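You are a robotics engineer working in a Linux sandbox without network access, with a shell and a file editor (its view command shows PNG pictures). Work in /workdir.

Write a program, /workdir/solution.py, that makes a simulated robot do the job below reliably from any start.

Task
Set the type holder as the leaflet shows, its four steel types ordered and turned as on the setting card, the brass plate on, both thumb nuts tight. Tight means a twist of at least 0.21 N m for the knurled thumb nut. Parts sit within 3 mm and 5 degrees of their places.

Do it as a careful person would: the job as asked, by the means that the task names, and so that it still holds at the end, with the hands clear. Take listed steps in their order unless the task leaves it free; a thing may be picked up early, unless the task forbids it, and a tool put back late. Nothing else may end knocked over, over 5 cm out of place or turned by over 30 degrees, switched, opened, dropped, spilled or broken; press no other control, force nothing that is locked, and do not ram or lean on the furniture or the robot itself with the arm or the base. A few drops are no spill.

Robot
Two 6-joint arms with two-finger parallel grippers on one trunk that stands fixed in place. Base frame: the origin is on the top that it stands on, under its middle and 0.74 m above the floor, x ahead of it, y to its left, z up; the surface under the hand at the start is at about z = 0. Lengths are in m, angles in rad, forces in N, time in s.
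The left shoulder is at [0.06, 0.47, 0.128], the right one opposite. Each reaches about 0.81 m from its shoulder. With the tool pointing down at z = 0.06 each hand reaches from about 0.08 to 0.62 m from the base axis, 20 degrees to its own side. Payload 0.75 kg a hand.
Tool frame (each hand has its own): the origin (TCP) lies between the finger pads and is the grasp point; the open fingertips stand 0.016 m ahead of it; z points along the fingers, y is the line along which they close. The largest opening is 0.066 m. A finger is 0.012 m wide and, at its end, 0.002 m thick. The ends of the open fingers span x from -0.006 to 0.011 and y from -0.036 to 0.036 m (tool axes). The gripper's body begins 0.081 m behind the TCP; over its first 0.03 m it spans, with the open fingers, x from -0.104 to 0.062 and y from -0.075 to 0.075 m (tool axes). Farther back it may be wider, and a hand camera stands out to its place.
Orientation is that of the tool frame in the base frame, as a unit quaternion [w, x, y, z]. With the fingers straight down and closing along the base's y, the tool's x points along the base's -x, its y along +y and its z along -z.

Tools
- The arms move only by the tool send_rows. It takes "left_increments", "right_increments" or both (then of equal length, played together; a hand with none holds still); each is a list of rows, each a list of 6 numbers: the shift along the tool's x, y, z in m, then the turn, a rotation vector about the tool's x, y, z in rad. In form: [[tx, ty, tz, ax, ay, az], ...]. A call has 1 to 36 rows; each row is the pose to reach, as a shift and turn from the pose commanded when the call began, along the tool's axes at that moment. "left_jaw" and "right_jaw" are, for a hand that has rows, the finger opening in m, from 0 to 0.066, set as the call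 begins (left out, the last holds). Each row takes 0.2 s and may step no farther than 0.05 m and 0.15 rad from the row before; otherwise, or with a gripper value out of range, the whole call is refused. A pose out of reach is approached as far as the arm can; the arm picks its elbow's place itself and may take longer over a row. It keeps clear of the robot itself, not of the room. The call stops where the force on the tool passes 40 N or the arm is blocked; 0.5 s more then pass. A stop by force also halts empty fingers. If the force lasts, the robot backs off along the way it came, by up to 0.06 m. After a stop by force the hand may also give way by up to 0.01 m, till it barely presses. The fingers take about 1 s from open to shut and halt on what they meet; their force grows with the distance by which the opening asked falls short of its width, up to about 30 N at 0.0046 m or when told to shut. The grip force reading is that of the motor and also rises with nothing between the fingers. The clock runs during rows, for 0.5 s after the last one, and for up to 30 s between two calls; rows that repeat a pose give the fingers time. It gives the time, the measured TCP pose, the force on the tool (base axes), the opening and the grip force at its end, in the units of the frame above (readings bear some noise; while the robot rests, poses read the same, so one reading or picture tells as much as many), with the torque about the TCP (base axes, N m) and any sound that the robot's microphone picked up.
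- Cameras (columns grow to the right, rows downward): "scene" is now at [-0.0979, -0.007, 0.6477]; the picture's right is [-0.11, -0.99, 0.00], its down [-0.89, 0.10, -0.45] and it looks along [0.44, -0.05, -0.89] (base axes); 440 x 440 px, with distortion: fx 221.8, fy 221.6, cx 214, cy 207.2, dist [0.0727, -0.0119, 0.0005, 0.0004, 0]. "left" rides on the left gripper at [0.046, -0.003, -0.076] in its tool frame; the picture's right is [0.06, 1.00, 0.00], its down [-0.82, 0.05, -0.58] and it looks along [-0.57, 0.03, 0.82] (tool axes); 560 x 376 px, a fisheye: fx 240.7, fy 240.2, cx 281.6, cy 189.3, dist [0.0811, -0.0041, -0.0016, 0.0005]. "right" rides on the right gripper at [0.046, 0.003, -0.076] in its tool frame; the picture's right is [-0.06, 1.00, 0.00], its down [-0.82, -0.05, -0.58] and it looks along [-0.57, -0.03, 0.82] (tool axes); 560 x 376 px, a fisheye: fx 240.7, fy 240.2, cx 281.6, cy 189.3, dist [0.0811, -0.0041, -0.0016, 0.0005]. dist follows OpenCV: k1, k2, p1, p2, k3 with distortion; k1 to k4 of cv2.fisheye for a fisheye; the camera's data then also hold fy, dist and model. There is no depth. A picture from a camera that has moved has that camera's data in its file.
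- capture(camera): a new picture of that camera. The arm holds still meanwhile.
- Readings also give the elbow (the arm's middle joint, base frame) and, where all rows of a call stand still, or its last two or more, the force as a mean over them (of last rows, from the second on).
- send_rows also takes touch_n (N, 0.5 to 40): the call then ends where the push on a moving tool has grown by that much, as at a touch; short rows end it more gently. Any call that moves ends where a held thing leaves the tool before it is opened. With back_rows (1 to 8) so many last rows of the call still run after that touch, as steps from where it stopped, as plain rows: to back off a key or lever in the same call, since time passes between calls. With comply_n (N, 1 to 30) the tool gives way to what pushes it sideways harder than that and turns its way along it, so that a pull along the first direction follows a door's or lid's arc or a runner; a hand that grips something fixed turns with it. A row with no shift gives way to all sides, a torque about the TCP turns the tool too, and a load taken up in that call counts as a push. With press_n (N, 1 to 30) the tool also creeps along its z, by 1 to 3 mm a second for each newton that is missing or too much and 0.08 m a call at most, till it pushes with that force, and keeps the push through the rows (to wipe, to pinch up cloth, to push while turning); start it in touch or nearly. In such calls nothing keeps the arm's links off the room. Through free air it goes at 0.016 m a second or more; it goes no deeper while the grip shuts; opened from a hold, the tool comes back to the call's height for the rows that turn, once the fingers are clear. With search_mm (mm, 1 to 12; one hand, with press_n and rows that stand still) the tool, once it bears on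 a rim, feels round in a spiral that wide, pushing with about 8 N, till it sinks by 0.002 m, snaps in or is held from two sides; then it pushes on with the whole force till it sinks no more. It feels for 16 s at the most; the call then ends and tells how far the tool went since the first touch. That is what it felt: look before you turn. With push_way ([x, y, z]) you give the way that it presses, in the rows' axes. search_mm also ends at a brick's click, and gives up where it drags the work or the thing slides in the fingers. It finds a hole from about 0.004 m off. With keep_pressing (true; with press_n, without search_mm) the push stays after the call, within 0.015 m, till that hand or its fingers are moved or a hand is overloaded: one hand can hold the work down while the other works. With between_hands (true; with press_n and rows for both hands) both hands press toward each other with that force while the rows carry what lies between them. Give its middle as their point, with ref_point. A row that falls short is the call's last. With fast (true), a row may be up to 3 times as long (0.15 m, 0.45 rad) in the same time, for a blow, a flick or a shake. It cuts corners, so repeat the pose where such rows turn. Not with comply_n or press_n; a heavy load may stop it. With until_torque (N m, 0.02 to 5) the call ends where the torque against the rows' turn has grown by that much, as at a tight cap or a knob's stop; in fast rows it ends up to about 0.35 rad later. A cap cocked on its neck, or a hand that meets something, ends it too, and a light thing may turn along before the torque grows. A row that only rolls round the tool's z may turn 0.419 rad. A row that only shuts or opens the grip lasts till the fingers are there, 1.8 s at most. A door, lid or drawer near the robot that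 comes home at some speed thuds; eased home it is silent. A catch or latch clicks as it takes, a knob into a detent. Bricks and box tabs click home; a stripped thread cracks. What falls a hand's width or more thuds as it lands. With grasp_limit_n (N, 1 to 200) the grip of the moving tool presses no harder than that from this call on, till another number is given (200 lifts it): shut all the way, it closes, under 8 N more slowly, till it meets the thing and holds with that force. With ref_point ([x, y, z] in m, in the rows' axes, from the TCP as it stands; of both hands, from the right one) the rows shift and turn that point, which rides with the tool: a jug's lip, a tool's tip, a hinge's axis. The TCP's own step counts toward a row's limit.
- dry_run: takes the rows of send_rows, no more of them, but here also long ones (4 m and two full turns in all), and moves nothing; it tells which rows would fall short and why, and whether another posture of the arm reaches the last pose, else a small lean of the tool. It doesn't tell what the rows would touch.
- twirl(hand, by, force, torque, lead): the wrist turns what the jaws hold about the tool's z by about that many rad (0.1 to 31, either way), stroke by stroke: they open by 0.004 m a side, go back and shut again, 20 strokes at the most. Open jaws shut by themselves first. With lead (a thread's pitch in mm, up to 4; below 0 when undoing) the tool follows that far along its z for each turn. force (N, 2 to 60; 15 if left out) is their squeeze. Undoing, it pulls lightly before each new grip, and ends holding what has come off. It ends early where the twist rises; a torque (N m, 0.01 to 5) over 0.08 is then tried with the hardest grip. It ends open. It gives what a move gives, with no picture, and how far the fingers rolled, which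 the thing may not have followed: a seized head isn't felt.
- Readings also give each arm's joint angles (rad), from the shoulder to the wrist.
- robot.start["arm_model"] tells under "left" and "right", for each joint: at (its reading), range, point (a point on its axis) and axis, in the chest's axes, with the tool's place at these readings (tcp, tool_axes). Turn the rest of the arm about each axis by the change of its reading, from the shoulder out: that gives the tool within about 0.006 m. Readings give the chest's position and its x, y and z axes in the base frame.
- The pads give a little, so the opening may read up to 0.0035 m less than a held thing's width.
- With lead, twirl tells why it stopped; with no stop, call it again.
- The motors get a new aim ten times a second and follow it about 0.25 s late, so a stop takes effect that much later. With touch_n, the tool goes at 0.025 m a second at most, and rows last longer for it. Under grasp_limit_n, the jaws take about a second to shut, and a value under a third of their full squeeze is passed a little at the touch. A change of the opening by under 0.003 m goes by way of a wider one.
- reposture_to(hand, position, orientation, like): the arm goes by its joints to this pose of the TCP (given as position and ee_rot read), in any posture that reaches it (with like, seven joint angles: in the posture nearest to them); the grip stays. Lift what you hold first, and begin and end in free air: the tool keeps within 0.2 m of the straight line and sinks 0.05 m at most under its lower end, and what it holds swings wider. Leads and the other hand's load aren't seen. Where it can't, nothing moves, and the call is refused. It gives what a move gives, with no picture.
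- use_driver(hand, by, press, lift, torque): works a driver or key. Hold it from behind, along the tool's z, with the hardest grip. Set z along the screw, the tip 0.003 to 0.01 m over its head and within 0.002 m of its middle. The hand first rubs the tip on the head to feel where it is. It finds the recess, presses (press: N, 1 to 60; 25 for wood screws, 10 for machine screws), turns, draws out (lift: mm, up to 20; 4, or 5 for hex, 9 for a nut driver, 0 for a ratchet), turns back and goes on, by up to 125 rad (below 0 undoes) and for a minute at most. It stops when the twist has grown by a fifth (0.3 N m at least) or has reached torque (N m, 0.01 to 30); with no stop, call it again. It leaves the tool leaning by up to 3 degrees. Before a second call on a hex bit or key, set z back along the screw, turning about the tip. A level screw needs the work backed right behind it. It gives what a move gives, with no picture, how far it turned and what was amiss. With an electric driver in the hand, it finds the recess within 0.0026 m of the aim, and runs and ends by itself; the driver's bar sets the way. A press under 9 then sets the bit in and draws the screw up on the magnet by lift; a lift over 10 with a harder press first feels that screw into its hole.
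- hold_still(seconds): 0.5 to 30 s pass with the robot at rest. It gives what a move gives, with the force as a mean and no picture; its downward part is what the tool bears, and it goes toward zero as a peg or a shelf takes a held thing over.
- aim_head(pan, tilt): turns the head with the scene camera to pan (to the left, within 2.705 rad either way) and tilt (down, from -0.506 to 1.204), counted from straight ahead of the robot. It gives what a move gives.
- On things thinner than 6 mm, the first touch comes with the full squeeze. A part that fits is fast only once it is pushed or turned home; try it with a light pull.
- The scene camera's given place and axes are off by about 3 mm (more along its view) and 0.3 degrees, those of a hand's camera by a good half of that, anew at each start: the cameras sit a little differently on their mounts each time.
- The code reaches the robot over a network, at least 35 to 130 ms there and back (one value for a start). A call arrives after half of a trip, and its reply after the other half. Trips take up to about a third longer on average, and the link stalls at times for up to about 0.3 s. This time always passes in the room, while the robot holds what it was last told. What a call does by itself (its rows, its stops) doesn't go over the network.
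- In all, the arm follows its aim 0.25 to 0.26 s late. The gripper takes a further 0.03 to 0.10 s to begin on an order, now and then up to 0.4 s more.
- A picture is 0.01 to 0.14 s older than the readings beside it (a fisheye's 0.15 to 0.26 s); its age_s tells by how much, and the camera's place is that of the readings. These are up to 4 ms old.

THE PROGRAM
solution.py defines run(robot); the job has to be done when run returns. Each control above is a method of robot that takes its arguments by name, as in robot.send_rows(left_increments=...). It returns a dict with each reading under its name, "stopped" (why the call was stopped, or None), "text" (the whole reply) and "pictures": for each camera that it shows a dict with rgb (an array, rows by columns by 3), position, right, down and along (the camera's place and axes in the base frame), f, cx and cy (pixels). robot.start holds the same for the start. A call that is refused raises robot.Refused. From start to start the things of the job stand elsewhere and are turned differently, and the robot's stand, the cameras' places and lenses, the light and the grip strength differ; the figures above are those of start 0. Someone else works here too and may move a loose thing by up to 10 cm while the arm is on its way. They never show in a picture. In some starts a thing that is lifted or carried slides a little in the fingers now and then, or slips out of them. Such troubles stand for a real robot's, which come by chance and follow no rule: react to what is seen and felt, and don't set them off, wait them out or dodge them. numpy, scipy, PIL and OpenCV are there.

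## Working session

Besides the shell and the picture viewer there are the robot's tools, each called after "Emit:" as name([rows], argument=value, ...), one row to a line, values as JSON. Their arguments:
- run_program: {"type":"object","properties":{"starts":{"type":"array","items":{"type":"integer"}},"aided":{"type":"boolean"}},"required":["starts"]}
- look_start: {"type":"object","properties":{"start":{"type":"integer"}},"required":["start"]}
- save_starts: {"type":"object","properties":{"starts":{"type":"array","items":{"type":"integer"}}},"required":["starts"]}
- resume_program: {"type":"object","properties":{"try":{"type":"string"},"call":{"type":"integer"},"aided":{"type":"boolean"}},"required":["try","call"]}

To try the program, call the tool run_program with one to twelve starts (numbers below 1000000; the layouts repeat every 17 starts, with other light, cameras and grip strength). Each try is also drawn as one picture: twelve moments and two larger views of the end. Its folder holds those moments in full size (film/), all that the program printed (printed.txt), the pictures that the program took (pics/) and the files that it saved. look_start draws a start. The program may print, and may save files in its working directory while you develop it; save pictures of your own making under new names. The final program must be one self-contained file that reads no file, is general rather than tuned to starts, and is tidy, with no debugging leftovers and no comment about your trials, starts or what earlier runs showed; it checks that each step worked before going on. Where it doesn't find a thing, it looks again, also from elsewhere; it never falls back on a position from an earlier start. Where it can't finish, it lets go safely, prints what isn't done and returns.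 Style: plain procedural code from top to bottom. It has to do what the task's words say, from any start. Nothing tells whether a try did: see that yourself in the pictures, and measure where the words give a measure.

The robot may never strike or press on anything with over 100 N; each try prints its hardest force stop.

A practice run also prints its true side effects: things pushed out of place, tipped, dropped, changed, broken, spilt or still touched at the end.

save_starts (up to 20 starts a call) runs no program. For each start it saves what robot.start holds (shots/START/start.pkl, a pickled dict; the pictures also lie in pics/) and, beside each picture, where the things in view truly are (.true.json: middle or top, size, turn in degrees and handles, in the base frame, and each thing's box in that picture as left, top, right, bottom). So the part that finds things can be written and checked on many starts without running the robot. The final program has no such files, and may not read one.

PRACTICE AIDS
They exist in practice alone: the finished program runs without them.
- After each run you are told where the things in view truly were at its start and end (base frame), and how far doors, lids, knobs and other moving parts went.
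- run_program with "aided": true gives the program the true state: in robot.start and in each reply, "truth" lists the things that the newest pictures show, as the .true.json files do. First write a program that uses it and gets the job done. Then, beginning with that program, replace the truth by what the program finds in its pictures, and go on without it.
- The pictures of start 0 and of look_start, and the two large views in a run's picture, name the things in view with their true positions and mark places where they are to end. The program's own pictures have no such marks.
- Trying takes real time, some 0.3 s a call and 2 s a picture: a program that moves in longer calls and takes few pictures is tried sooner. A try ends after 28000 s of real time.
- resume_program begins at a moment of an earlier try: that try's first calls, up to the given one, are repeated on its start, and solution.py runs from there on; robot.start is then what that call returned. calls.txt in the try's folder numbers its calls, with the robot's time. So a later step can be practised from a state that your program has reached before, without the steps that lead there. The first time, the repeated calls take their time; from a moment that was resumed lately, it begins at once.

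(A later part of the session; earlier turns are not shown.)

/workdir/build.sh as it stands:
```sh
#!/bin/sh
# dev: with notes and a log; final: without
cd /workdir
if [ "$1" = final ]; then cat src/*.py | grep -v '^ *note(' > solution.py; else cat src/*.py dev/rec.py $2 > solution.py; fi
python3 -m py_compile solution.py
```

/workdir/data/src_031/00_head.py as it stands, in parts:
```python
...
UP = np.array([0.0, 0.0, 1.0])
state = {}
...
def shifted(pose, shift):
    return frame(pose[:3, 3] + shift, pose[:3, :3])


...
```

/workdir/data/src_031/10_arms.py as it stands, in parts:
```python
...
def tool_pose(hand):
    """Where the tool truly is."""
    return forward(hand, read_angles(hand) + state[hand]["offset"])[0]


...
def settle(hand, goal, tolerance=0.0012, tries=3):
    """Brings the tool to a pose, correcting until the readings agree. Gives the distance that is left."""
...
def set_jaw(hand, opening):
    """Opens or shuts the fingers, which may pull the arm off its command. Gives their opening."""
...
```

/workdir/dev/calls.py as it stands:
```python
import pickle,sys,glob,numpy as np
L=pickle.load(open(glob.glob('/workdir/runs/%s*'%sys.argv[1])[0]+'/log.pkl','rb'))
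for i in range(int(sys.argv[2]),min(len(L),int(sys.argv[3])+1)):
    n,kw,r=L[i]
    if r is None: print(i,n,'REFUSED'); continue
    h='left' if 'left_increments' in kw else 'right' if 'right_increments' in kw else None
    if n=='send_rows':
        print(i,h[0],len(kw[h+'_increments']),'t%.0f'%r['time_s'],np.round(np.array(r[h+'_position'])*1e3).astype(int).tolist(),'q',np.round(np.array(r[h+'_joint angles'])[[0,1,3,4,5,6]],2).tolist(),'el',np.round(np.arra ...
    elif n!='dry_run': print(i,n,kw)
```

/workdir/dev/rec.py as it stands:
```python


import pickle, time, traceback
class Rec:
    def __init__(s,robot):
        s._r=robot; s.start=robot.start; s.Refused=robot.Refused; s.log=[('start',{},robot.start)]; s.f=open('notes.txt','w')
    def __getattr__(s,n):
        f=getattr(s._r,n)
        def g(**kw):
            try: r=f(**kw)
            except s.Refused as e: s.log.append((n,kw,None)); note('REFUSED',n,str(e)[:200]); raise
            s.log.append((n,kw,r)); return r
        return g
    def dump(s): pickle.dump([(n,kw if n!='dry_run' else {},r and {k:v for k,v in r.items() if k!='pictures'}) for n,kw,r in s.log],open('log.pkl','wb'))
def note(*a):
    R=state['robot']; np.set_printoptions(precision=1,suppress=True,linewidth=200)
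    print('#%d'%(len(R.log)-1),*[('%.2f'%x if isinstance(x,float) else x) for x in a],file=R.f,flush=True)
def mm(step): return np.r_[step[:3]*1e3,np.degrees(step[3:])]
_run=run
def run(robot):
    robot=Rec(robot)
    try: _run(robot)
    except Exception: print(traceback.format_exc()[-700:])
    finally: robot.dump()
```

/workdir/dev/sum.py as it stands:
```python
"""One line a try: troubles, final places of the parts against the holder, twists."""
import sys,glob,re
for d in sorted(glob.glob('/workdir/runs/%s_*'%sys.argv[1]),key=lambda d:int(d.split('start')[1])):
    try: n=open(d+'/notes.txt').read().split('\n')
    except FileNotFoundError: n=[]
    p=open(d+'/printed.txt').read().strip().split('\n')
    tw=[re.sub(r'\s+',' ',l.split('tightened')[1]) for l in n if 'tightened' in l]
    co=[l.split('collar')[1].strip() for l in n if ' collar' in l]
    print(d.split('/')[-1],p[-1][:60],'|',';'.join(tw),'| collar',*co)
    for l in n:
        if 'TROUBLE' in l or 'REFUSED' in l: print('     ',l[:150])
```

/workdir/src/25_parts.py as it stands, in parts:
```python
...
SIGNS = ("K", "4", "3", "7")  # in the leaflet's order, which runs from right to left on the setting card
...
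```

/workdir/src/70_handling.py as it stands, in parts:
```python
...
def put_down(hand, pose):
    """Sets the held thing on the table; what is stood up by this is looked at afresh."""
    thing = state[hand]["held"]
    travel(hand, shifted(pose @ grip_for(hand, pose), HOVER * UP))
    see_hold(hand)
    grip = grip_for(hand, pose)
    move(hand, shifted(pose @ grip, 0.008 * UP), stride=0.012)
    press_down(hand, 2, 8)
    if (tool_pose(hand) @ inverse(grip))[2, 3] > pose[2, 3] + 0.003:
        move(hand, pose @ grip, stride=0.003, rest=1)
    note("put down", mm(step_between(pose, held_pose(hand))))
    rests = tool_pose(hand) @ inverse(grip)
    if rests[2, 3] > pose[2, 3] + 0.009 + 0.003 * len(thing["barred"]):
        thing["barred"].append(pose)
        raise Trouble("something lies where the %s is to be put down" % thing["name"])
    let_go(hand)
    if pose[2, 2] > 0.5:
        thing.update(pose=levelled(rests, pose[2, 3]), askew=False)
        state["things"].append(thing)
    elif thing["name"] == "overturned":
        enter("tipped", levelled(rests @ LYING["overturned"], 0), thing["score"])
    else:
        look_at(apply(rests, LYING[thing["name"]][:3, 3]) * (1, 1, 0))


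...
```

```bash
cd /workdir; python3 dev/calls.py 034_start5 123 180 | cut -c1-200 | tail -32; sed -n '/^#122 /,/^#181 /p' runs/034_start5/notes.txt | cut -c1-120
```

```text
124 r 16 t126 [261, -18, 130] q [1.16, 0.5, 1.17, -0.03, 1.47, -0.04] el  F [-3, -6, -2] w27.0  
125 r 3 t127 [259, -16, 128] q [1.16, 0.49, 1.2, -0.02, 1.43, -0.04] el  F [4, 8, 1] w50.0  
126 capture {'camera': 'right'}
128 r 18 t132 [217, -473, 288] q [-0.04, -0.65, 1.93, 0.02, 1.84, -0.07] el  F [1, 1, -3] w50.0  
160 l 19 t161 [261, -37, 126] q [1.2, 0.75, 0.76, -0.0, 1.64, -0.45] el  F [-3, 8, -2] w50.2  
161 l 5 t163 [253, -38, 61] q [1.21, 0.74, 1.0, 0.01, 1.39, -0.44] el  F [4, -9, -1] w32.2  
162 capture {'camera': 'left'}
163 l 2 t164 [255, -35, 48] q [1.2, 0.73, 1.05, 0.01, 1.34, -0.46] el  F [3, -9, -1] w32.2  
164 l 3 t165 [255, -35, 25] q [1.2, 0.75, 1.09, 0.0, 1.27, -0.46] el  F [0, -1, 2] w32.2  
165 l 2 t166 [255, -33, 20] q [1.2, 0.76, 1.1, 0.0, 1.28, -0.46] el  F [-2, 3, 0] w32.2  
166 l 2 t167 [256, -33, 20] q [1.2, 0.76, 1.1, 0.0, 1.28, -0.46] el  F [-1, 3, 1] w32.2  
167 capture {'camera': 'left'}
168 l 2 t168 [256, -37, 22] q [1.2, 0.77, 1.08, 0.0, 1.28, -0.44] el  F [-1, 5, 1] w32.2  
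169 l 2 t170 [256, -37, 23] q [1.2, 0.77, 1.07, 0.0, 1.28, -0.44] el  F [-2, 7, 0] w17.3  
170 l 8 t172 [255, -37, 59] q [1.2, 0.74, 1.0, 0.0, 1.39, -0.44] el  F [0, -1, -4] w17.3  
171 capture {'camera': 'left'}
173 l 3 t173 [255, -36, 139] q [1.2, 0.71, 0.79, 0.0, 1.63, -0.44] el  F [0, 0, -3] w17.3  
174 l 17 t177 [214, 168, 146] q [1.13, -0.07, 1.94, -0.06, 1.21, 1.2] el  F [2, -4, -1] w17.3  
175 l 5 t179 [214, 168, 63] q [1.14, 0.05, 2.09, -0.08, 0.95, 1.23] el  F [1, 0, 2] w0.1  ['heard: thud']
176 l 2 t180 [214, 169, 61] q [1.14, 0.06, 2.09, -0.08, 0.95, 1.23] el  F [1, 0, 1] w14.0  
177 l 7 t182 [214, 168, 115] q [1.14, -0.03, 1.99, -0.07, 1.13, 1.22] el  F [1, 0, -3] w14.0  
179 l 2 t183 [214, 168, 141] q [1.14, -0.06, 1.94, -0.07, 1.21, 1.21] el  F [0, 0, -3] w14.0  
180 l 12 t186 [225, 465, 304] q [0.0, -0.62, 1.86, 0.02, 1.87, 0.04] el  F [-2, -2, -4] w14.0  
#122 spot [260.8 -16.9   0. ] fallen 0.76 True
#126 examine [260.8 -16.9   0. ] fallen 0.43 7 0.73
#126 spot [ 104.3 -368.5   -0. ] fallen 0.63 False
#126 spot [ -53.6 -268.5    0. ] nut 0.48 False
#126 spot [33.8 35.7  0. ] nut 0.65 True
#126 spot [179.9 -98.5  -0. ] fallen 0.37 True
#126 spot [ 191.4 -100.7    0. ] fallen 0.42 False
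#126 spot [ 159.5 -351.2    0. ] nut 0.59 False
#126 spot [  68.2 -137.    -0. ] fallen 0.14 False
#126 spot [ -69.4 -374.3    0. ] fallen 0.13 True
#126 spot [200.8 382.2  -0. ] nut 0.10 True
#126 spot [290.4  59.9  -0. ] fallen 0.26 False
#126 spot [ 134.1 -150.1    0. ] fallen 0.15 False
#158 take fallen left relay 0.33 lean 0.00 [260.8 -21.9   0. ] [210. 180.   0.] 18.00
#162 locate fallen [ 4.4 -2.   2.6  0.  -0.1 -0.1] 0.67
#165 close in [ 1.7 -0.3  1.4  0.2  0.3  0. ] -1.37 [-2.0, 3.4, 0.5]
#167 locate fallen [-2.8 -0.5 -1.7 -0.2  0.1  0.4] 0.49
#169 shut fallen left [ 0.5  0.8  0.3  0.   0.1 -0.2] 17.30 33.10
#171 in hand [ 2.2 -0.2  0.3 -0.  -4.4  0.1] 0.62 width 17.30
#175 TROUBLE the fallen has slipped out of the fingers
#177 search 1 0
#181 spot [258.9 141.    0. ] fallen 0.77 True
```

```bash
cd /workdir; sed -i 's/pose\[2, 3\] + 0.009 + 0.003 \* len/pose[2, 3] + 0.011 + 0.003 * len/' src/70_handling.py; cp -r src data/src_034; cat > dev/x_head.py <<'EOF'

_lift = lift
def lift(hand):
    """Practice only: takes the type by its head, unknown to the program."""
    name = state[hand]["held"]["name"]
    if name in SIGNS and name not in state.setdefault("slid", []):
        state["slid"].append(name)
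        set_jaw(hand, 0.03); settle(hand, shifted(tool_pose(hand), (0.0115, 0.014, 0.017, 0.02)[SIGNS.index(name)] * UP)); set_jaw(hand, 0)
    _lift(hand)
def set_plate(): pass
def screw_on(stud): pass
EOF
./build.sh dev dev/x_head.py
```

```text
(no output)
```

Emit:
run_program(starts=[1,7])

```text
start 1: the program ran to its end; ended at 244 s after 237 calls; force stops 0; side effects: none; picture: runs/035_start1/film.png
truly, at the start (base frame, m): steel type middle [0.153, 0.047, 0.021], turned 79.0 degrees; steel type middle [0.339, 0.211, 0.021], turned 65.0 degrees; steel type middle [0.285, 0.131, 0.021], turned 165.0 degrees; steel type middle [0.335, 0.096, 0.021], turned -69.0 degrees; brass retaining plate middle [0.212, -0.29, 0.017], turned -91.0 degrees; knurled thumb nut middle [0.336, -0.046, 0.008], turned 18.0 degrees; knurled thumb nut middle [0.29, -0.38, 0.008], turned -18.0 degrees; type holder leaflet middle [0.539, -0.273, 0.133], turned -83.0 degrees; setting card middle [0.468, 0.126, 0.089], turned -97.0 degrees
truly, at the end (base frame, m): steel type middle [0.248, -0.069, 0.045], turned -90.0 degrees; steel type middle [0.248, -0.043, 0.045], turned -90.0 degrees; steel type middle [0.248, -0.017, 0.045], turned -90.0 degrees; steel type middle [0.248, 0.009, 0.045], turned -90.0 degrees; brass retaining plate middle [0.212, -0.29, 0.017], turned -91.0 degrees; knurled thumb nut middle [0.336, -0.046, 0.008], turned 18.0 degrees; knurled thumb nut middle [0.29, -0.38, 0.008], turned -18.0 degrees; type holder leaflet middle [0.539, -0.273, 0.133], turned -83.0 degrees
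Done.

start 7: the program ran to its end; ended at 271 s after 246 calls; force stops 0; side effects: none; picture: runs/035_start7/film.png
truly, at the start (base frame, m): steel type middle [0.409, 0.195, 0.021], turned 87.0 degrees; steel type middle [0.38, -0.013, 0.021], turned 76.0 degrees; steel type middle [0.292, 0.331, 0.021], turned 59.0 degrees; steel type middle [0.371, 0.102, 0.021], turned -16.0 degrees; brass retaining plate middle [0.26, -0.289, 0.017], turned -87.0 degrees; knurled thumb nut middle [0.223, -0.112, 0.008], turned 15.0 degrees; knurled thumb nut middle [0.424, -0.193, 0.008], turned 55.0 degrees; setting card middle [0.569, 0.258, 0.089], turned -94.0 degrees; type holder leaflet middle [0.581, -0.29, 0.133], turned -84.0 degrees
truly, at the end (base frame, m): steel type middle [0.298, -0.069, 0.045], turned -90.0 degrees; steel type middle [0.298, -0.043, 0.045], turned -90.0 degrees; steel type middle [0.298, -0.017, 0.045], turned -90.0 degrees; steel type middle [0.298, 0.009, 0.045], turned -90.0 degrees; brass retaining plate middle [0.26, -0.289, 0.017], turned -87.0 degrees; knurled thumb nut middle [0.223, -0.112, 0.008], turned 15.0 degrees; knurled thumb nut middle [0.424, -0.193, 0.008], turned 55.0 degrees; type holder leaflet middle [0.581, -0.29, 0.133], turned -84.0 degrees
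Done.
```

```bash
cd /workdir; grep -h -A2 "shut" runs/035_start[17]/notes.txt | grep "in hand" | cut -c1-100; grep -h "seen after\|seated" runs/035_start[17]/notes.txt | cut -c1-100; ./build.sh dev; tail -3 solution.py
```

```text
#70 in hand [ 3.2  0.1  2.2  0.2 -1.  -0.1] 0.73 width 12.00
#76 in hand [-0.6 -0.1  0.7 -0.1  0.2  0.1] 0.51 width 12.00
#121 in hand [-0.6  0.6 -0.6 -0.2  0.5  0. ] 0.73 width 12.20
#126 in hand [ 0.  -0.2 -1.4  0.9  0.1 -0.1] 0.71 width 12.20
#169 in hand [-0.2 -1.6 -5.6 -0.9  0.2  0. ] 0.74 width 12.10
#174 in hand [-0.  -0.4 -2.1  1.2  0.   0. ] 0.74 width 12.10
#217 in hand [-0.1 -0.3 -4.8 -0.8 -0.2 -0. ] 0.82 width 11.80
#222 in hand [-0.3 -0.4 -1.3  0.4  0.3 -0. ] 0.66 width 11.80
#72 in hand [ 0.5 -0.7 -0.3 -0.1 -0.5  0. ] 0.76 width 12.00
#78 in hand [-0.1 -1.8 -1.  -2.2 -0.2  0.1] 0.60 width 12.00
#122 in hand [ 0.1 -3.  -6.1 -1.9  0.  -0. ] 0.58 width 17.10
#128 in hand [ 0.1  1.8 -1.6  4.5  0.  -0.2] 0.57 width 17.10
#170 in hand [ 0.3  1.3 -4.2 -0.3 -0.6 -0.2] 0.61 width 12.60
#175 in hand [-0.5 -0.5 -3.3 -0.1  0.4  0.1] 0.62 width 12.60
#215 in hand [ 0.6 -2.1 -3.7 -3.4 -0.5 -0.1] 0.53 width 12.00
#220 in hand [-0.   0.1 -2.5  2.2 -0.3 -0.1] 0.65 width 12.00
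#86 seen after [ 0.3  0.1  0.8 -0.1 -1.   0.1]
#89 seated K [-0.2 -0.  -0.5  0.  -0.1 -0.2] 0.69
#136 seen after [-0.3 -1.9  1.7 -2.3 -0.  -0.2]
#139 seated 4 [ 0.3  0.1  1.1 -0.   0.1 -0.1] 0.65
#183 seen after [-0.7 -1.5  1.3 -1.9  0.2  0.1]
#186 seated 3 [ 0.2  0.3  0.2 -0.2  0.1  0. ] 0.63
#231 seen after [-0.3 -1.3  0.8 -1.7 -0.5 -0.3]
#234 seated 7 [-0.  -0.1 -1.1  0.1  0.1 -0. ] 0.62
#88 seen after [ 0.1 -0.2 -0.1 -0.6 -0.1  0.3]
#91 seated K [-0.3  0.2  1.5 -0.2 -0.1  0.3] 0.70
#137 seen after [ 1.9 -0.2 -1.  -1.1 -0.8 -0.2]
#140 seated 4 [-0.2  0.   1.3 -0.   0.   0.1] 0.67
#185 seen after [-0.   0.   3.8 -1.4 -0.3 -0.3]
#188 seated 3 [-0.   0.2  1.6 -0.1  0.   0. ] 0.56
#229 seen after [ 1.4 -0.7 12.5  0.8  0.4  1.6]
#240 seen after [-0.4  1.6 -0.3  0.4 -0.1  0.1]
#243 seated 7 [-0.3  0.2 -0.4 -0.1 -0.  -0.1] 0.61
    try: _run(robot)
    except Exception: print(traceback.format_exc()[-700:])
    finally: robot.dump()
```

Emit:
run_program(starts=[125,126,127,128,129,130,131,132,133,134,135,136])

```text
start 125: the program ran to its end; ended at 928 s after 615 calls; force stops 0; side effects: none; picture: runs/036_start125/film.png
truly, at the start (base frame, m): steel type middle [0.205, 0.236, 0.021], turned 130.0 degrees; steel type middle [0.188, 0.02, 0.021], turned 79.0 degrees; steel type middle [0.465, 0.154, 0.021], turned 68.0 degrees; steel type middle [0.1, -0.001, 0.021], turned 83.0 degrees; brass retaining plate middle [0.263, -0.29, 0.017], turned -90.0 degrees; knurled thumb nut middle [0.371, -0.231, 0.008], turned 62.0 degrees; knurled thumb nut middle [0.316, -0.175, 0.008], turned -150.0 degrees; type holder leaflet middle [0.583, -0.274, 0.133], turned -90.0 degrees; setting card middle [0.64, 0.193, 0.089], turned -91.0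 degrees
truly, at the end (base frame, m): steel type middle [0.298, -0.069, 0.045], turned -90.0 degrees; steel type middle [0.298, -0.043, 0.045], turned -90.0 degrees; steel type middle [0.298, -0.017, 0.045], turned -90.0 degrees; steel type middle [0.298, 0.009, 0.045], turned -90.0 degrees; brass retaining plate middle [0.297, -0.031, 0.053], turned -90.0 degrees; knurled thumb nut middle [0.298, 0.055, 0.064], turned 95.0 degrees; knurled thumb nut middle [0.298, -0.115, 0.064], turned 149.0 degrees
Done.

start 126: the program ran to its end; ended at 876 s after 630 calls; force stops 0; side effects: none; picture: runs/036_start126/film.png
truly, at the start (base frame, m): steel type middle [0.409, 0.196, 0.021], turned 87.0 degrees; steel type middle [0.38, -0.013, 0.021], turned 76.0 degrees; steel type middle [0.292, 0.331, 0.021], turned 59.0 degrees; steel type middle [0.371, 0.102, 0.021], turned -16.0 degrees; brass retaining plate middle [0.26, -0.288, 0.017], turned -87.0 degrees; knurled thumb nut middle [0.223, -0.112, 0.008], turned 15.0 degrees; knurled thumb nut middle [0.424, -0.192, 0.008], turned 55.0 degrees; setting card middle [0.569, 0.258, 0.089], turned -94.0 degrees; type holder leaflet middle [0.581, -0.29, 0.133], turned -84.0 degrees
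truly, at the end (base frame, m): steel type middle [0.298, -0.069, 0.045], turned -90.0 degrees; steel type middle [0.298, -0.043, 0.045], turned -90.0 degrees; steel type middle [0.298, -0.017, 0.045], turned -90.0 degrees; steel type middle [0.298, 0.009, 0.045], turned -90.0 degrees; brass retaining plate middle [0.298, -0.031, 0.053], turned -90.0 degrees; knurled thumb nut middle [0.298, -0.115, 0.064], turned 15.0 degrees; knurled thumb nut middle [0.298, 0.055, 0.064], turned 49.0 degrees; type holder leaflet middle [0.581, -0.29, 0.133], turned -84.0 degrees
Trouble: the nut is not where it was.
Done.

start 127: the program ran to its end; ended at 925 s after 592 calls; force stops 0; side effects: none; picture: runs/036_start127/film.png
truly, at the start (base frame, m): steel type middle [0.171, 0.266, 0.021], turned 135.0 degrees; steel type middle [0.216, 0.2, 0.021], turned -110.0 degrees; steel type middle [0.209, -0.045, 0.021], turned 161.0 degrees; steel type middle [0.138, 0.346, 0.009], turned -106.0 degrees; brass retaining plate middle [0.064, -0.24, 0.017], turned -89.0 degrees; knurled thumb nut middle [0.179, 0.15, 0.008], turned 49.0 degrees; knurled thumb nut middle [0.242, -0.158, 0.008], turned 16.0 degrees; type holder leaflet middle [0.43, -0.166, 0.133], turned -92.0 degrees; setting card middle [0.357, 0.254, 0.089], turned -99.0 degrees
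truly, at the end (base frame, m): steel type middle [0.098, -0.019, 0.045], turned -90.0 degrees; steel type middle [0.098, 0.007, 0.045], turned -90.0 degrees; steel type middle [0.098, 0.033, 0.045], turned -90.0 degrees; steel type middle [0.098, 0.059, 0.045], turned -90.0 degrees; brass retaining plate middle [0.098, 0.021, 0.053], turned -90.0 degrees; knurled thumb nut middle [0.098, 0.105, 0.064], turned -14.0 degrees; knurled thumb nut middle [0.098, -0.065, 0.064], turned 18.0 degrees; setting card middle [0.357, 0.254, 0.089], turned -99.0 degrees; type holder leaflet middle [0.43, -0.166, 0.133], turned -92.0 degrees
Done.

start 128: the program ran to its end; ended at 991 s after 620 calls; force stops 0; side effects: none; picture: runs/036_start128/film.png
truly, at the start (base frame, m): steel type middle [0.168, 0.045, 0.021], turned 96.0 degrees; steel type middle [0.329, 0.076, 0.021], turned 94.0 degrees; steel type middle [0.384, 0.237, 0.021], turned 6.0 degrees; steel type middle [0.263, 0.353, 0.021], turned 21.0 degrees; brass retaining plate middle [0.213, -0.29, 0.017], turned -90.0 degrees; knurled thumb nut middle [0.074, -0.046, 0.008], turned -96.0 degrees; knurled thumb nut middle [0.064, -0.265, 0.008], turned -142.0 degrees; type holder leaflet middle [0.472, -0.241, 0.133], turned -103.0 degrees; setting card middle [0.518, 0.241, 0.089], turned -105.0 degrees
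truly, at the end (base frame, m): steel type middle [0.248, -0.069, 0.045], turned -90.0 degrees; steel type middle [0.248, -0.043, 0.045], turned -90.0 degrees; steel type middle [0.248, -0.017, 0.045], turned -90.0 degrees; steel type middle [0.248, 0.009, 0.045], turned -90.0 degrees; brass retaining plate middle [0.248, -0.029, 0.053], turned -90.0 degrees; knurled thumb nut middle [0.248, -0.115, 0.064], turned -7.0 degrees; knurled thumb nut middle [0.248, 0.055, 0.064], turned -166.0 degrees; type holder leaflet middle [0.472, -0.241, 0.133], turned -103.0 degrees; setting card middle [0.518, 0.241, 0.089], turned -105.0 degrees
Trouble: the 4 has slipped out of the fingers.
Done.

start 129: the program ran to its end; ended at 907 s after 612 calls; force stops 0; side effects: none; picture: runs/036_start129/film.png
truly, at the start (base frame, m): steel type middle [0.365, 0.126, 0.021], turned -141.0 degrees; steel type middle [0.353, 0.041, 0.021], turned 162.0 degrees; steel type middle [0.038, 0.265, 0.021], turned -13.0 degrees; steel type middle [0.327, 0.236, 0.021], turned -142.0 degrees; brass retaining plate middle [0.213, -0.24, 0.017], turned -90.0 degrees; knurled thumb nut middle [0.361, -0.008, 0.008], turned 132.0 degrees; knurled thumb nut middle [0.277, -0.179, 0.008], turned -153.0 degrees; type holder leaflet middle [0.478, -0.265, 0.133], turned -89.0 degrees; setting card middle [0.59, 0.14, 0.089], turned -86.0 degrees
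truly, at the end (base frame, m): steel type middle [0.248, -0.019, 0.045], turned -90.0 degrees; steel type middle [0.248, 0.007, 0.045], turned -90.0 degrees; steel type middle [0.248, 0.033, 0.045], turned -90.0 degrees; steel type middle [0.248, 0.059, 0.045], turned -90.0 degrees; brass retaining plate middle [0.248, 0.021, 0.053], turned -90.0 degrees; knurled thumb nut middle [0.248, -0.065, 0.064], turned 164.0 degrees; knurled thumb nut middle [0.248, 0.105, 0.064], turned -122.0 degrees; type holder leaflet middle [0.478, -0.265, 0.133], turned -89.0 degrees
Trouble: the nut is not where it was.
Done.

start 130: the program ran to its end; ended at 949 s after 671 calls; force stops 0; side effects: none; picture: runs/036_start130/film.png
truly, at the start (base frame, m): steel type middle [0.269, 0.332, 0.021], turned 80.0 degrees; steel type middle [0.247, 0.055, 0.021], turned 89.0 degrees; steel type middle [0.001, 0.27, 0.021], turned 180.0 degrees; steel type middle [0.069, 0.189, 0.021], turned -15.0 degrees; brass retaining plate middle [0.113, -0.19, 0.017], turned -90.0 degrees; knurled thumb nut middle [0.178, -0.236, 0.008], turned 150.0 degrees; knurled thumb nut middle [0.279, -0.254, 0.008], turned -56.0 degrees; type holder leaflet middle [0.46, -0.128, 0.133], turned -83.0 degrees; setting card middle [0.4, 0.274, 0.089], turned -82.0 degrees
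truly, at the end (base frame, m): steel type middle [0.148, 0.031, 0.045], turned -90.0 degrees; steel type middle [0.148, 0.057, 0.045], turned -90.0 degrees; steel type middle [0.148, 0.083, 0.045], turned -90.0 degrees; steel type middle [0.148, 0.109, 0.045], turned -90.0 degrees; brass retaining plate middle [0.148, 0.071, 0.053], turned -90.0 degrees; knurled thumb nut middle [0.148, -0.015, 0.064], turned 152.0 degrees; knurled thumb nut middle [0.148, 0.155, 0.064], turned -23.0 degrees; setting card middle [0.4, 0.274, 0.089], turned -82.0 degrees
Trouble: the nut is not where it was.
Done.

start 131: the program ran to its end; ended at 938 s after 635 calls; force stops 0; side effects: none; picture: runs/036_start131/film.png
truly, at the start (base frame, m): steel type middle [0.386, 0.083, 0.021], turned -16.0 degrees; steel type middle [0.273, 0.223, 0.009], turned 110.0 degrees; steel type middle [0.306, 0.217, 0.021], turned -178.0 degrees; steel type middle [0.357, 0.397, 0.021], turned 35.0 degrees; brass retaining plate middle [0.213, -0.19, 0.017], turned -90.0 degrees; knurled thumb nut middle [0.345, 0.149, 0.008], turned -118.0 degrees; knurled thumb nut middle [0.33, -0.035, 0.008], turned -155.0 degrees; type holder leaflet middle [0.546, -0.12, 0.133], turned -92.0 degrees; setting card middle [0.557, 0.318, 0.089], turned -79.0 degrees
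truly, at the end (base frame, m): steel type middle [0.248, 0.031, 0.045], turned -90.0 degrees; steel type middle [0.248, 0.057, 0.045], turned -90.0 degrees; steel type middle [0.248, 0.083, 0.045], turned -90.0 degrees; steel type middle [0.248, 0.109, 0.045], turned -90.0 degrees; brass retaining plate middle [0.247, 0.071, 0.053], turned -90.0 degrees; knurled thumb nut middle [0.248, 0.155, 0.064], turned -147.0 degrees; knurled thumb nut middle [0.248, -0.015, 0.064], turned 176.0 degrees; setting card middle [0.557, 0.318, 0.089], turned -79.0 degrees
Done.

start 132: the program ran to its end; ended at 1050 s after 782 calls; force stops 0; side effects: none; picture: runs/036_start132/film.png
truly, at the start (base frame, m): steel type middle [0.039, 0.247, 0.021], turned 151.0 degrees; steel type middle [0.373, -0.056, 0.021], turned 167.0 degrees; steel type middle [0.413, 0.059, 0.021], turned 134.0 degrees; steel type middle [0.427, 0.4, 0.021], turned -175.0 degrees; brass retaining plate middle [0.263, -0.19, 0.017], turned -90.0 degrees; knurled thumb nut middle [0.386, -0.309, 0.008], turned 7.0 degrees; knurled thumb nut middle [0.423, -0.015, 0.008], turned -2.0 degrees; setting card middle [0.553, 0.304, 0.089], turned -91.0 degrees; type holder leaflet middle [0.586, -0.146, 0.133], turned -98.0 degrees
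truly, at the end (base frame, m): steel type middle [0.298, 0.031, 0.045], turned -90.0 degrees; steel type middle [0.298, 0.057, 0.045], turned -90.0 degrees; steel type middle [0.298, 0.083, 0.045], turned -90.0 degrees; steel type middle [0.298, 0.109, 0.045], turned -90.0 degrees; brass retaining plate middle [0.297, 0.071, 0.053], turned -90.0 degrees; knurled thumb nut middle [0.298, 0.155, 0.064], turned 48.0 degrees; knurled thumb nut middle [0.298, -0.015, 0.064], turned -33.0 degrees; setting card middle [0.553, 0.304, 0.089], turned -91.0 degrees
Trouble: the 7 has slipped out of the fingers.
Trouble: the right arm was stopped on its way (stopped in row 11 (right hand): the held thing left the tool; the commanded pose is now the measured one).
Trouble: the nut lies upside down.
Done.

start 133: the program ran to its end; ended at 908 s after 567 calls; force stops 0; side effects: none; picture: runs/036_start133/film.png
truly, at the start (base frame, m): steel type middle [0.016, 0.266, 0.021], turned 98.0 degrees; steel type middle [0.38, -0.104, 0.021], turned 177.0 degrees; steel type middle [0.135, 0.237, 0.021], turned -56.0 degrees; steel type middle [0.167, 0.177, 0.021], turned 121.0 degrees; brass retaining plate middle [0.213, -0.24, 0.017], turned -90.0 degrees; knurled thumb nut middle [0.052, -0.183, 0.008], turned 25.0 degrees; knurled thumb nut middle [0.377, 0.01, 0.008], turned 92.0 degrees; setting card middle [0.425, 0.284, 0.089], turned -113.0 degrees; type holder leaflet middle [0.548, -0.244, 0.133], turned -82.0 degrees
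truly, at the end (base frame, m): steel type middle [0.248, -0.019, 0.045], turned -90.0 degrees; steel type middle [0.248, 0.007, 0.045], turned -90.0 degrees; steel type middle [0.248, 0.033, 0.045], turned -90.0 degrees; steel type middle [0.248, 0.059, 0.045], turned -90.0 degrees; brass retaining plate middle [0.248, 0.019, 0.053], turned -90.0 degrees; knurled thumb nut middle [0.248, 0.105, 0.064], turned 171.0 degrees; knurled thumb nut middle [0.248, -0.065, 0.064], turned 92.0 degrees; setting card middle [0.425, 0.284, 0.089], turned -113.0 degrees; type holder leaflet middle [0.548, -0.244, 0.133], turned -82.0 degrees
Done.

start 134: the program ran to its end; ended at 907 s after 608 calls; force stops 0; side effects: none; picture: runs/036_start134/film.png
truly, at the start (base frame, m): steel type middle [0.31, 0.477, 0.021], turned -45.0 degrees; steel type middle [0.305, 0.246, 0.021], turned -110.0 degrees; steel type middle [0.095, 0.122, 0.021], turned -29.0 degrees; steel type middle [0.266, 0.099, 0.021], turned -173.0 degrees; brass retaining plate middle [0.163, -0.14, 0.017], turned -90.0 degrees; knurled thumb nut middle [0.326, 0.148, 0.008], turned 82.0 degrees; knurled thumb nut middle [0.296, -0.089, 0.008], turned 109.0 degrees; setting card middle [0.485, 0.307, 0.089], turned -97.0 degrees; type holder leaflet middle [0.474, -0.077, 0.133], turned -90.0 degrees
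truly, at the end (base frame, m): steel type middle [0.198, 0.081, 0.045], turned -90.0 degrees; steel type middle [0.198, 0.107, 0.045], turned -90.0 degrees; steel type middle [0.198, 0.133, 0.045], turned -90.0 degrees; steel type middle [0.198, 0.159, 0.045], turned -90.0 degrees; brass retaining plate middle [0.199, 0.119, 0.053], turned -90.0 degrees; knurled thumb nut middle [0.198, 0.205, 0.064], turned 52.0 degrees; knurled thumb nut middle [0.198, 0.035, 0.064], turned 106.0 degrees; setting card middle [0.485, 0.307, 0.089], turned -97.0 degrees
Done.

start 135: the program ran to its end; ended at 897 s after 610 calls; force stops 0; side effects: none; picture: runs/036_start135/film.png
truly, at the start (base frame, m): steel type middle [0.318, 0.118, 0.021], turned -121.0 degrees; steel type middle [0.299, 0.013, 0.021], turned -134.0 degrees; steel type middle [0.347, 0.048, 0.021], turned 73.0 degrees; steel type middle [0.362, 0.155, 0.021], turned -84.0 degrees; brass retaining plate middle [0.163, -0.24, 0.017], turned -90.0 degrees; knurled thumb nut middle [0.282, -0.132, 0.008], turned -13.0 degrees; knurled thumb nut middle [0.051, -0.164, 0.008], turned 169.0 degrees; type holder leaflet middle [0.471, -0.275, 0.133], turned -97.0 degrees; setting card middle [0.52, 0.197, 0.089], turned -75.0 degrees
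truly, at the end (base frame, m): steel type middle [0.198, -0.019, 0.045], turned -90.0 degrees; steel type middle [0.198, 0.007, 0.045], turned -90.0 degrees; steel type middle [0.198, 0.033, 0.045], turned -90.0 degrees; steel type middle [0.198, 0.059, 0.045], turned -90.0 degrees; brass retaining plate middle [0.197, 0.021, 0.053], turned -90.0 degrees; knurled thumb nut middle [0.198, -0.065, 0.064], turned -13.0 degrees; knurled thumb nut middle [0.198, 0.105, 0.064], turned 105.0 degrees; type holder leaflet middle [0.471, -0.275, 0.133], turned -97.0 degrees
Trouble: the right arm was stopped on its way (stopped in row 3 (right hand): the held thing left the tool; the commanded pose is now the measured one).
Done.

start 136: the program ran to its end; ended at 1059 s after 763 calls; force stops 0; side effects: none; picture: runs/036_start136/film.png
truly, at the start (base frame, m): steel type middle [0.134, -0.033, 0.021], turned -50.0 degrees; steel type middle [0.126, 0.262, 0.021], turned 37.0 degrees; steel type middle [0.141, 0.088, 0.021], turned 11.0 degrees; steel type middle [0.176, 0.005, 0.021], turned 179.0 degrees; brass retaining plate middle [0.213, -0.29, 0.017], turned -90.0 degrees; knurled thumb nut middle [0.302, -0.286, 0.008], turned 73.0 degrees; knurled thumb nut middle [0.333, -0.058, 0.008], turned -88.0 degrees; type holder leaflet middle [0.511, -0.22, 0.133], turned -85.0 degrees; setting card middle [0.522, 0.199, 0.089], turned -73.0 degrees
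truly, at the end (base frame, m): steel type middle [0.248, -0.069, 0.045], turned -90.0 degrees; steel type middle [0.248, -0.043, 0.045], turned -90.0 degrees; steel type middle [0.248, -0.017, 0.045], turned -90.0 degrees; steel type middle [0.248, 0.009, 0.045], turned -91.0 degrees; brass retaining plate middle [0.249, -0.031, 0.053], turned -90.0 degrees; knurled thumb nut middle [0.248, 0.055, 0.064], turned 105.0 degrees; knurled thumb nut middle [0.248, -0.115, 0.064], turned -114.0 degrees; type holder leaflet middle [0.511, -0.22, 0.133], turned -85.0 degrees
Trouble: the 7 has slipped out of the fingers.
Trouble: something lies where the fallen is to be put down.
Done.
```

```bash
cd /workdir && python3 dev/sum.py 036 | tail -60; ls; cat build.sh; wc -l src/*.py
```

```text
036_start125 Done. |  True 38.45 [34.7 35.3]; True 38.16 [32.8 32.8] | collar 0.16 0.06 0.10
036_start126 Done. |  True 38.32 [29.7 29. ]; True 38.15 [20. 29.7] | collar 0.07 0.11 0.11
      #430 TROUBLE the nut is not where it was
036_start127 Done. |  True 38.24 [28. 36.3]; True 38.34 [32.2 29.8] | collar 0.06 0.11
036_start128 Done. |  True 39.27 [38.7 21.3]; True 38.91 [22. 20. 21.7 25.7] | collar 0.07 0.14
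      #114 TROUBLE the 4 has slipped out of the fingers
036_start129 Done. |  True 38.18 [28.7 32.3]; True 37.95 [33.7 35.3] | collar 0.07 0.08 0.09
      #272 TROUBLE the nut is not where it was
036_start130 Done. |  True 38.70 [24.8 16.8 21.2]; True 38.57 [22.5 29.2] | collar 0.15 0.08 0.15
      #462 TROUBLE the nut is not where it was
036_start131 Done. |  True 38.10 [32.8 35.5]; True 38.01 [33.5 23.2] | collar 0.08 0.09
036_start132 Done. |  True 38.09 [31.3 28.3]; True 38.20 [33. 33.] | collar 0.11 0.07 0.71 0.17 0.09
      #209 TROUBLE the 7 has slipped out of the fingers
      #486 TROUBLE the right arm was stopped on its way (stopped in row 11 (right hand): the held thing left the tool; the commanded pose is now the measure
      #523 TROUBLE the nut lies upside down
036_start133 Done. |  True 38.10 [23. 36.]; True 38.00 [23.7 32.7] | collar 0.06 0.22
036_start134 Done. |  True 38.16 [29.7 29. ]; True 38.56 [32.5 32.5] | collar 0.15 0.08
036_start135 Done. |  True 38.35 [32.7 34. ]; True 38.20 [35.3 30.7] | collar 0.09 0.13 0.07 0.15
      #427 TROUBLE the right arm was stopped on its way (stopped in row 3 (right hand): the held thing left the tool; the commanded pose is now the measured
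036_start136 Done. |  True 38.43 [28. 22.3]; True 38.87 [22.3 22.7 32. ] | collar 0.14 0.09
      #196 TROUBLE the 7 has slipped out of the fingers
      #309 TROUBLE something lies where the fallen is to be put down
__pycache__
build.sh
data
dev
pics
runs
shots
solution.py
src
start0
v
#!/bin/sh
# dev: with notes and a log; final: without
cd /workdir
if [ "$1" = final ]; then cat src/*.py | grep -v '^ *note(' > solution.py; else cat src/*.py dev/rec.py $2 > solution.py; fi
python3 -m py_compile solution.py
   83 src/00_head.py
  171 src/10_arms.py
   75 src/20_shapes.py
  112 src/25_parts.py
  172 src/30_vision.py
  152 src/40_looking.py
  211 src/50_room.py
  254 src/60_finding.py
  346 src/70_handling.py
  298 src/80_job.py
 1874 total
```

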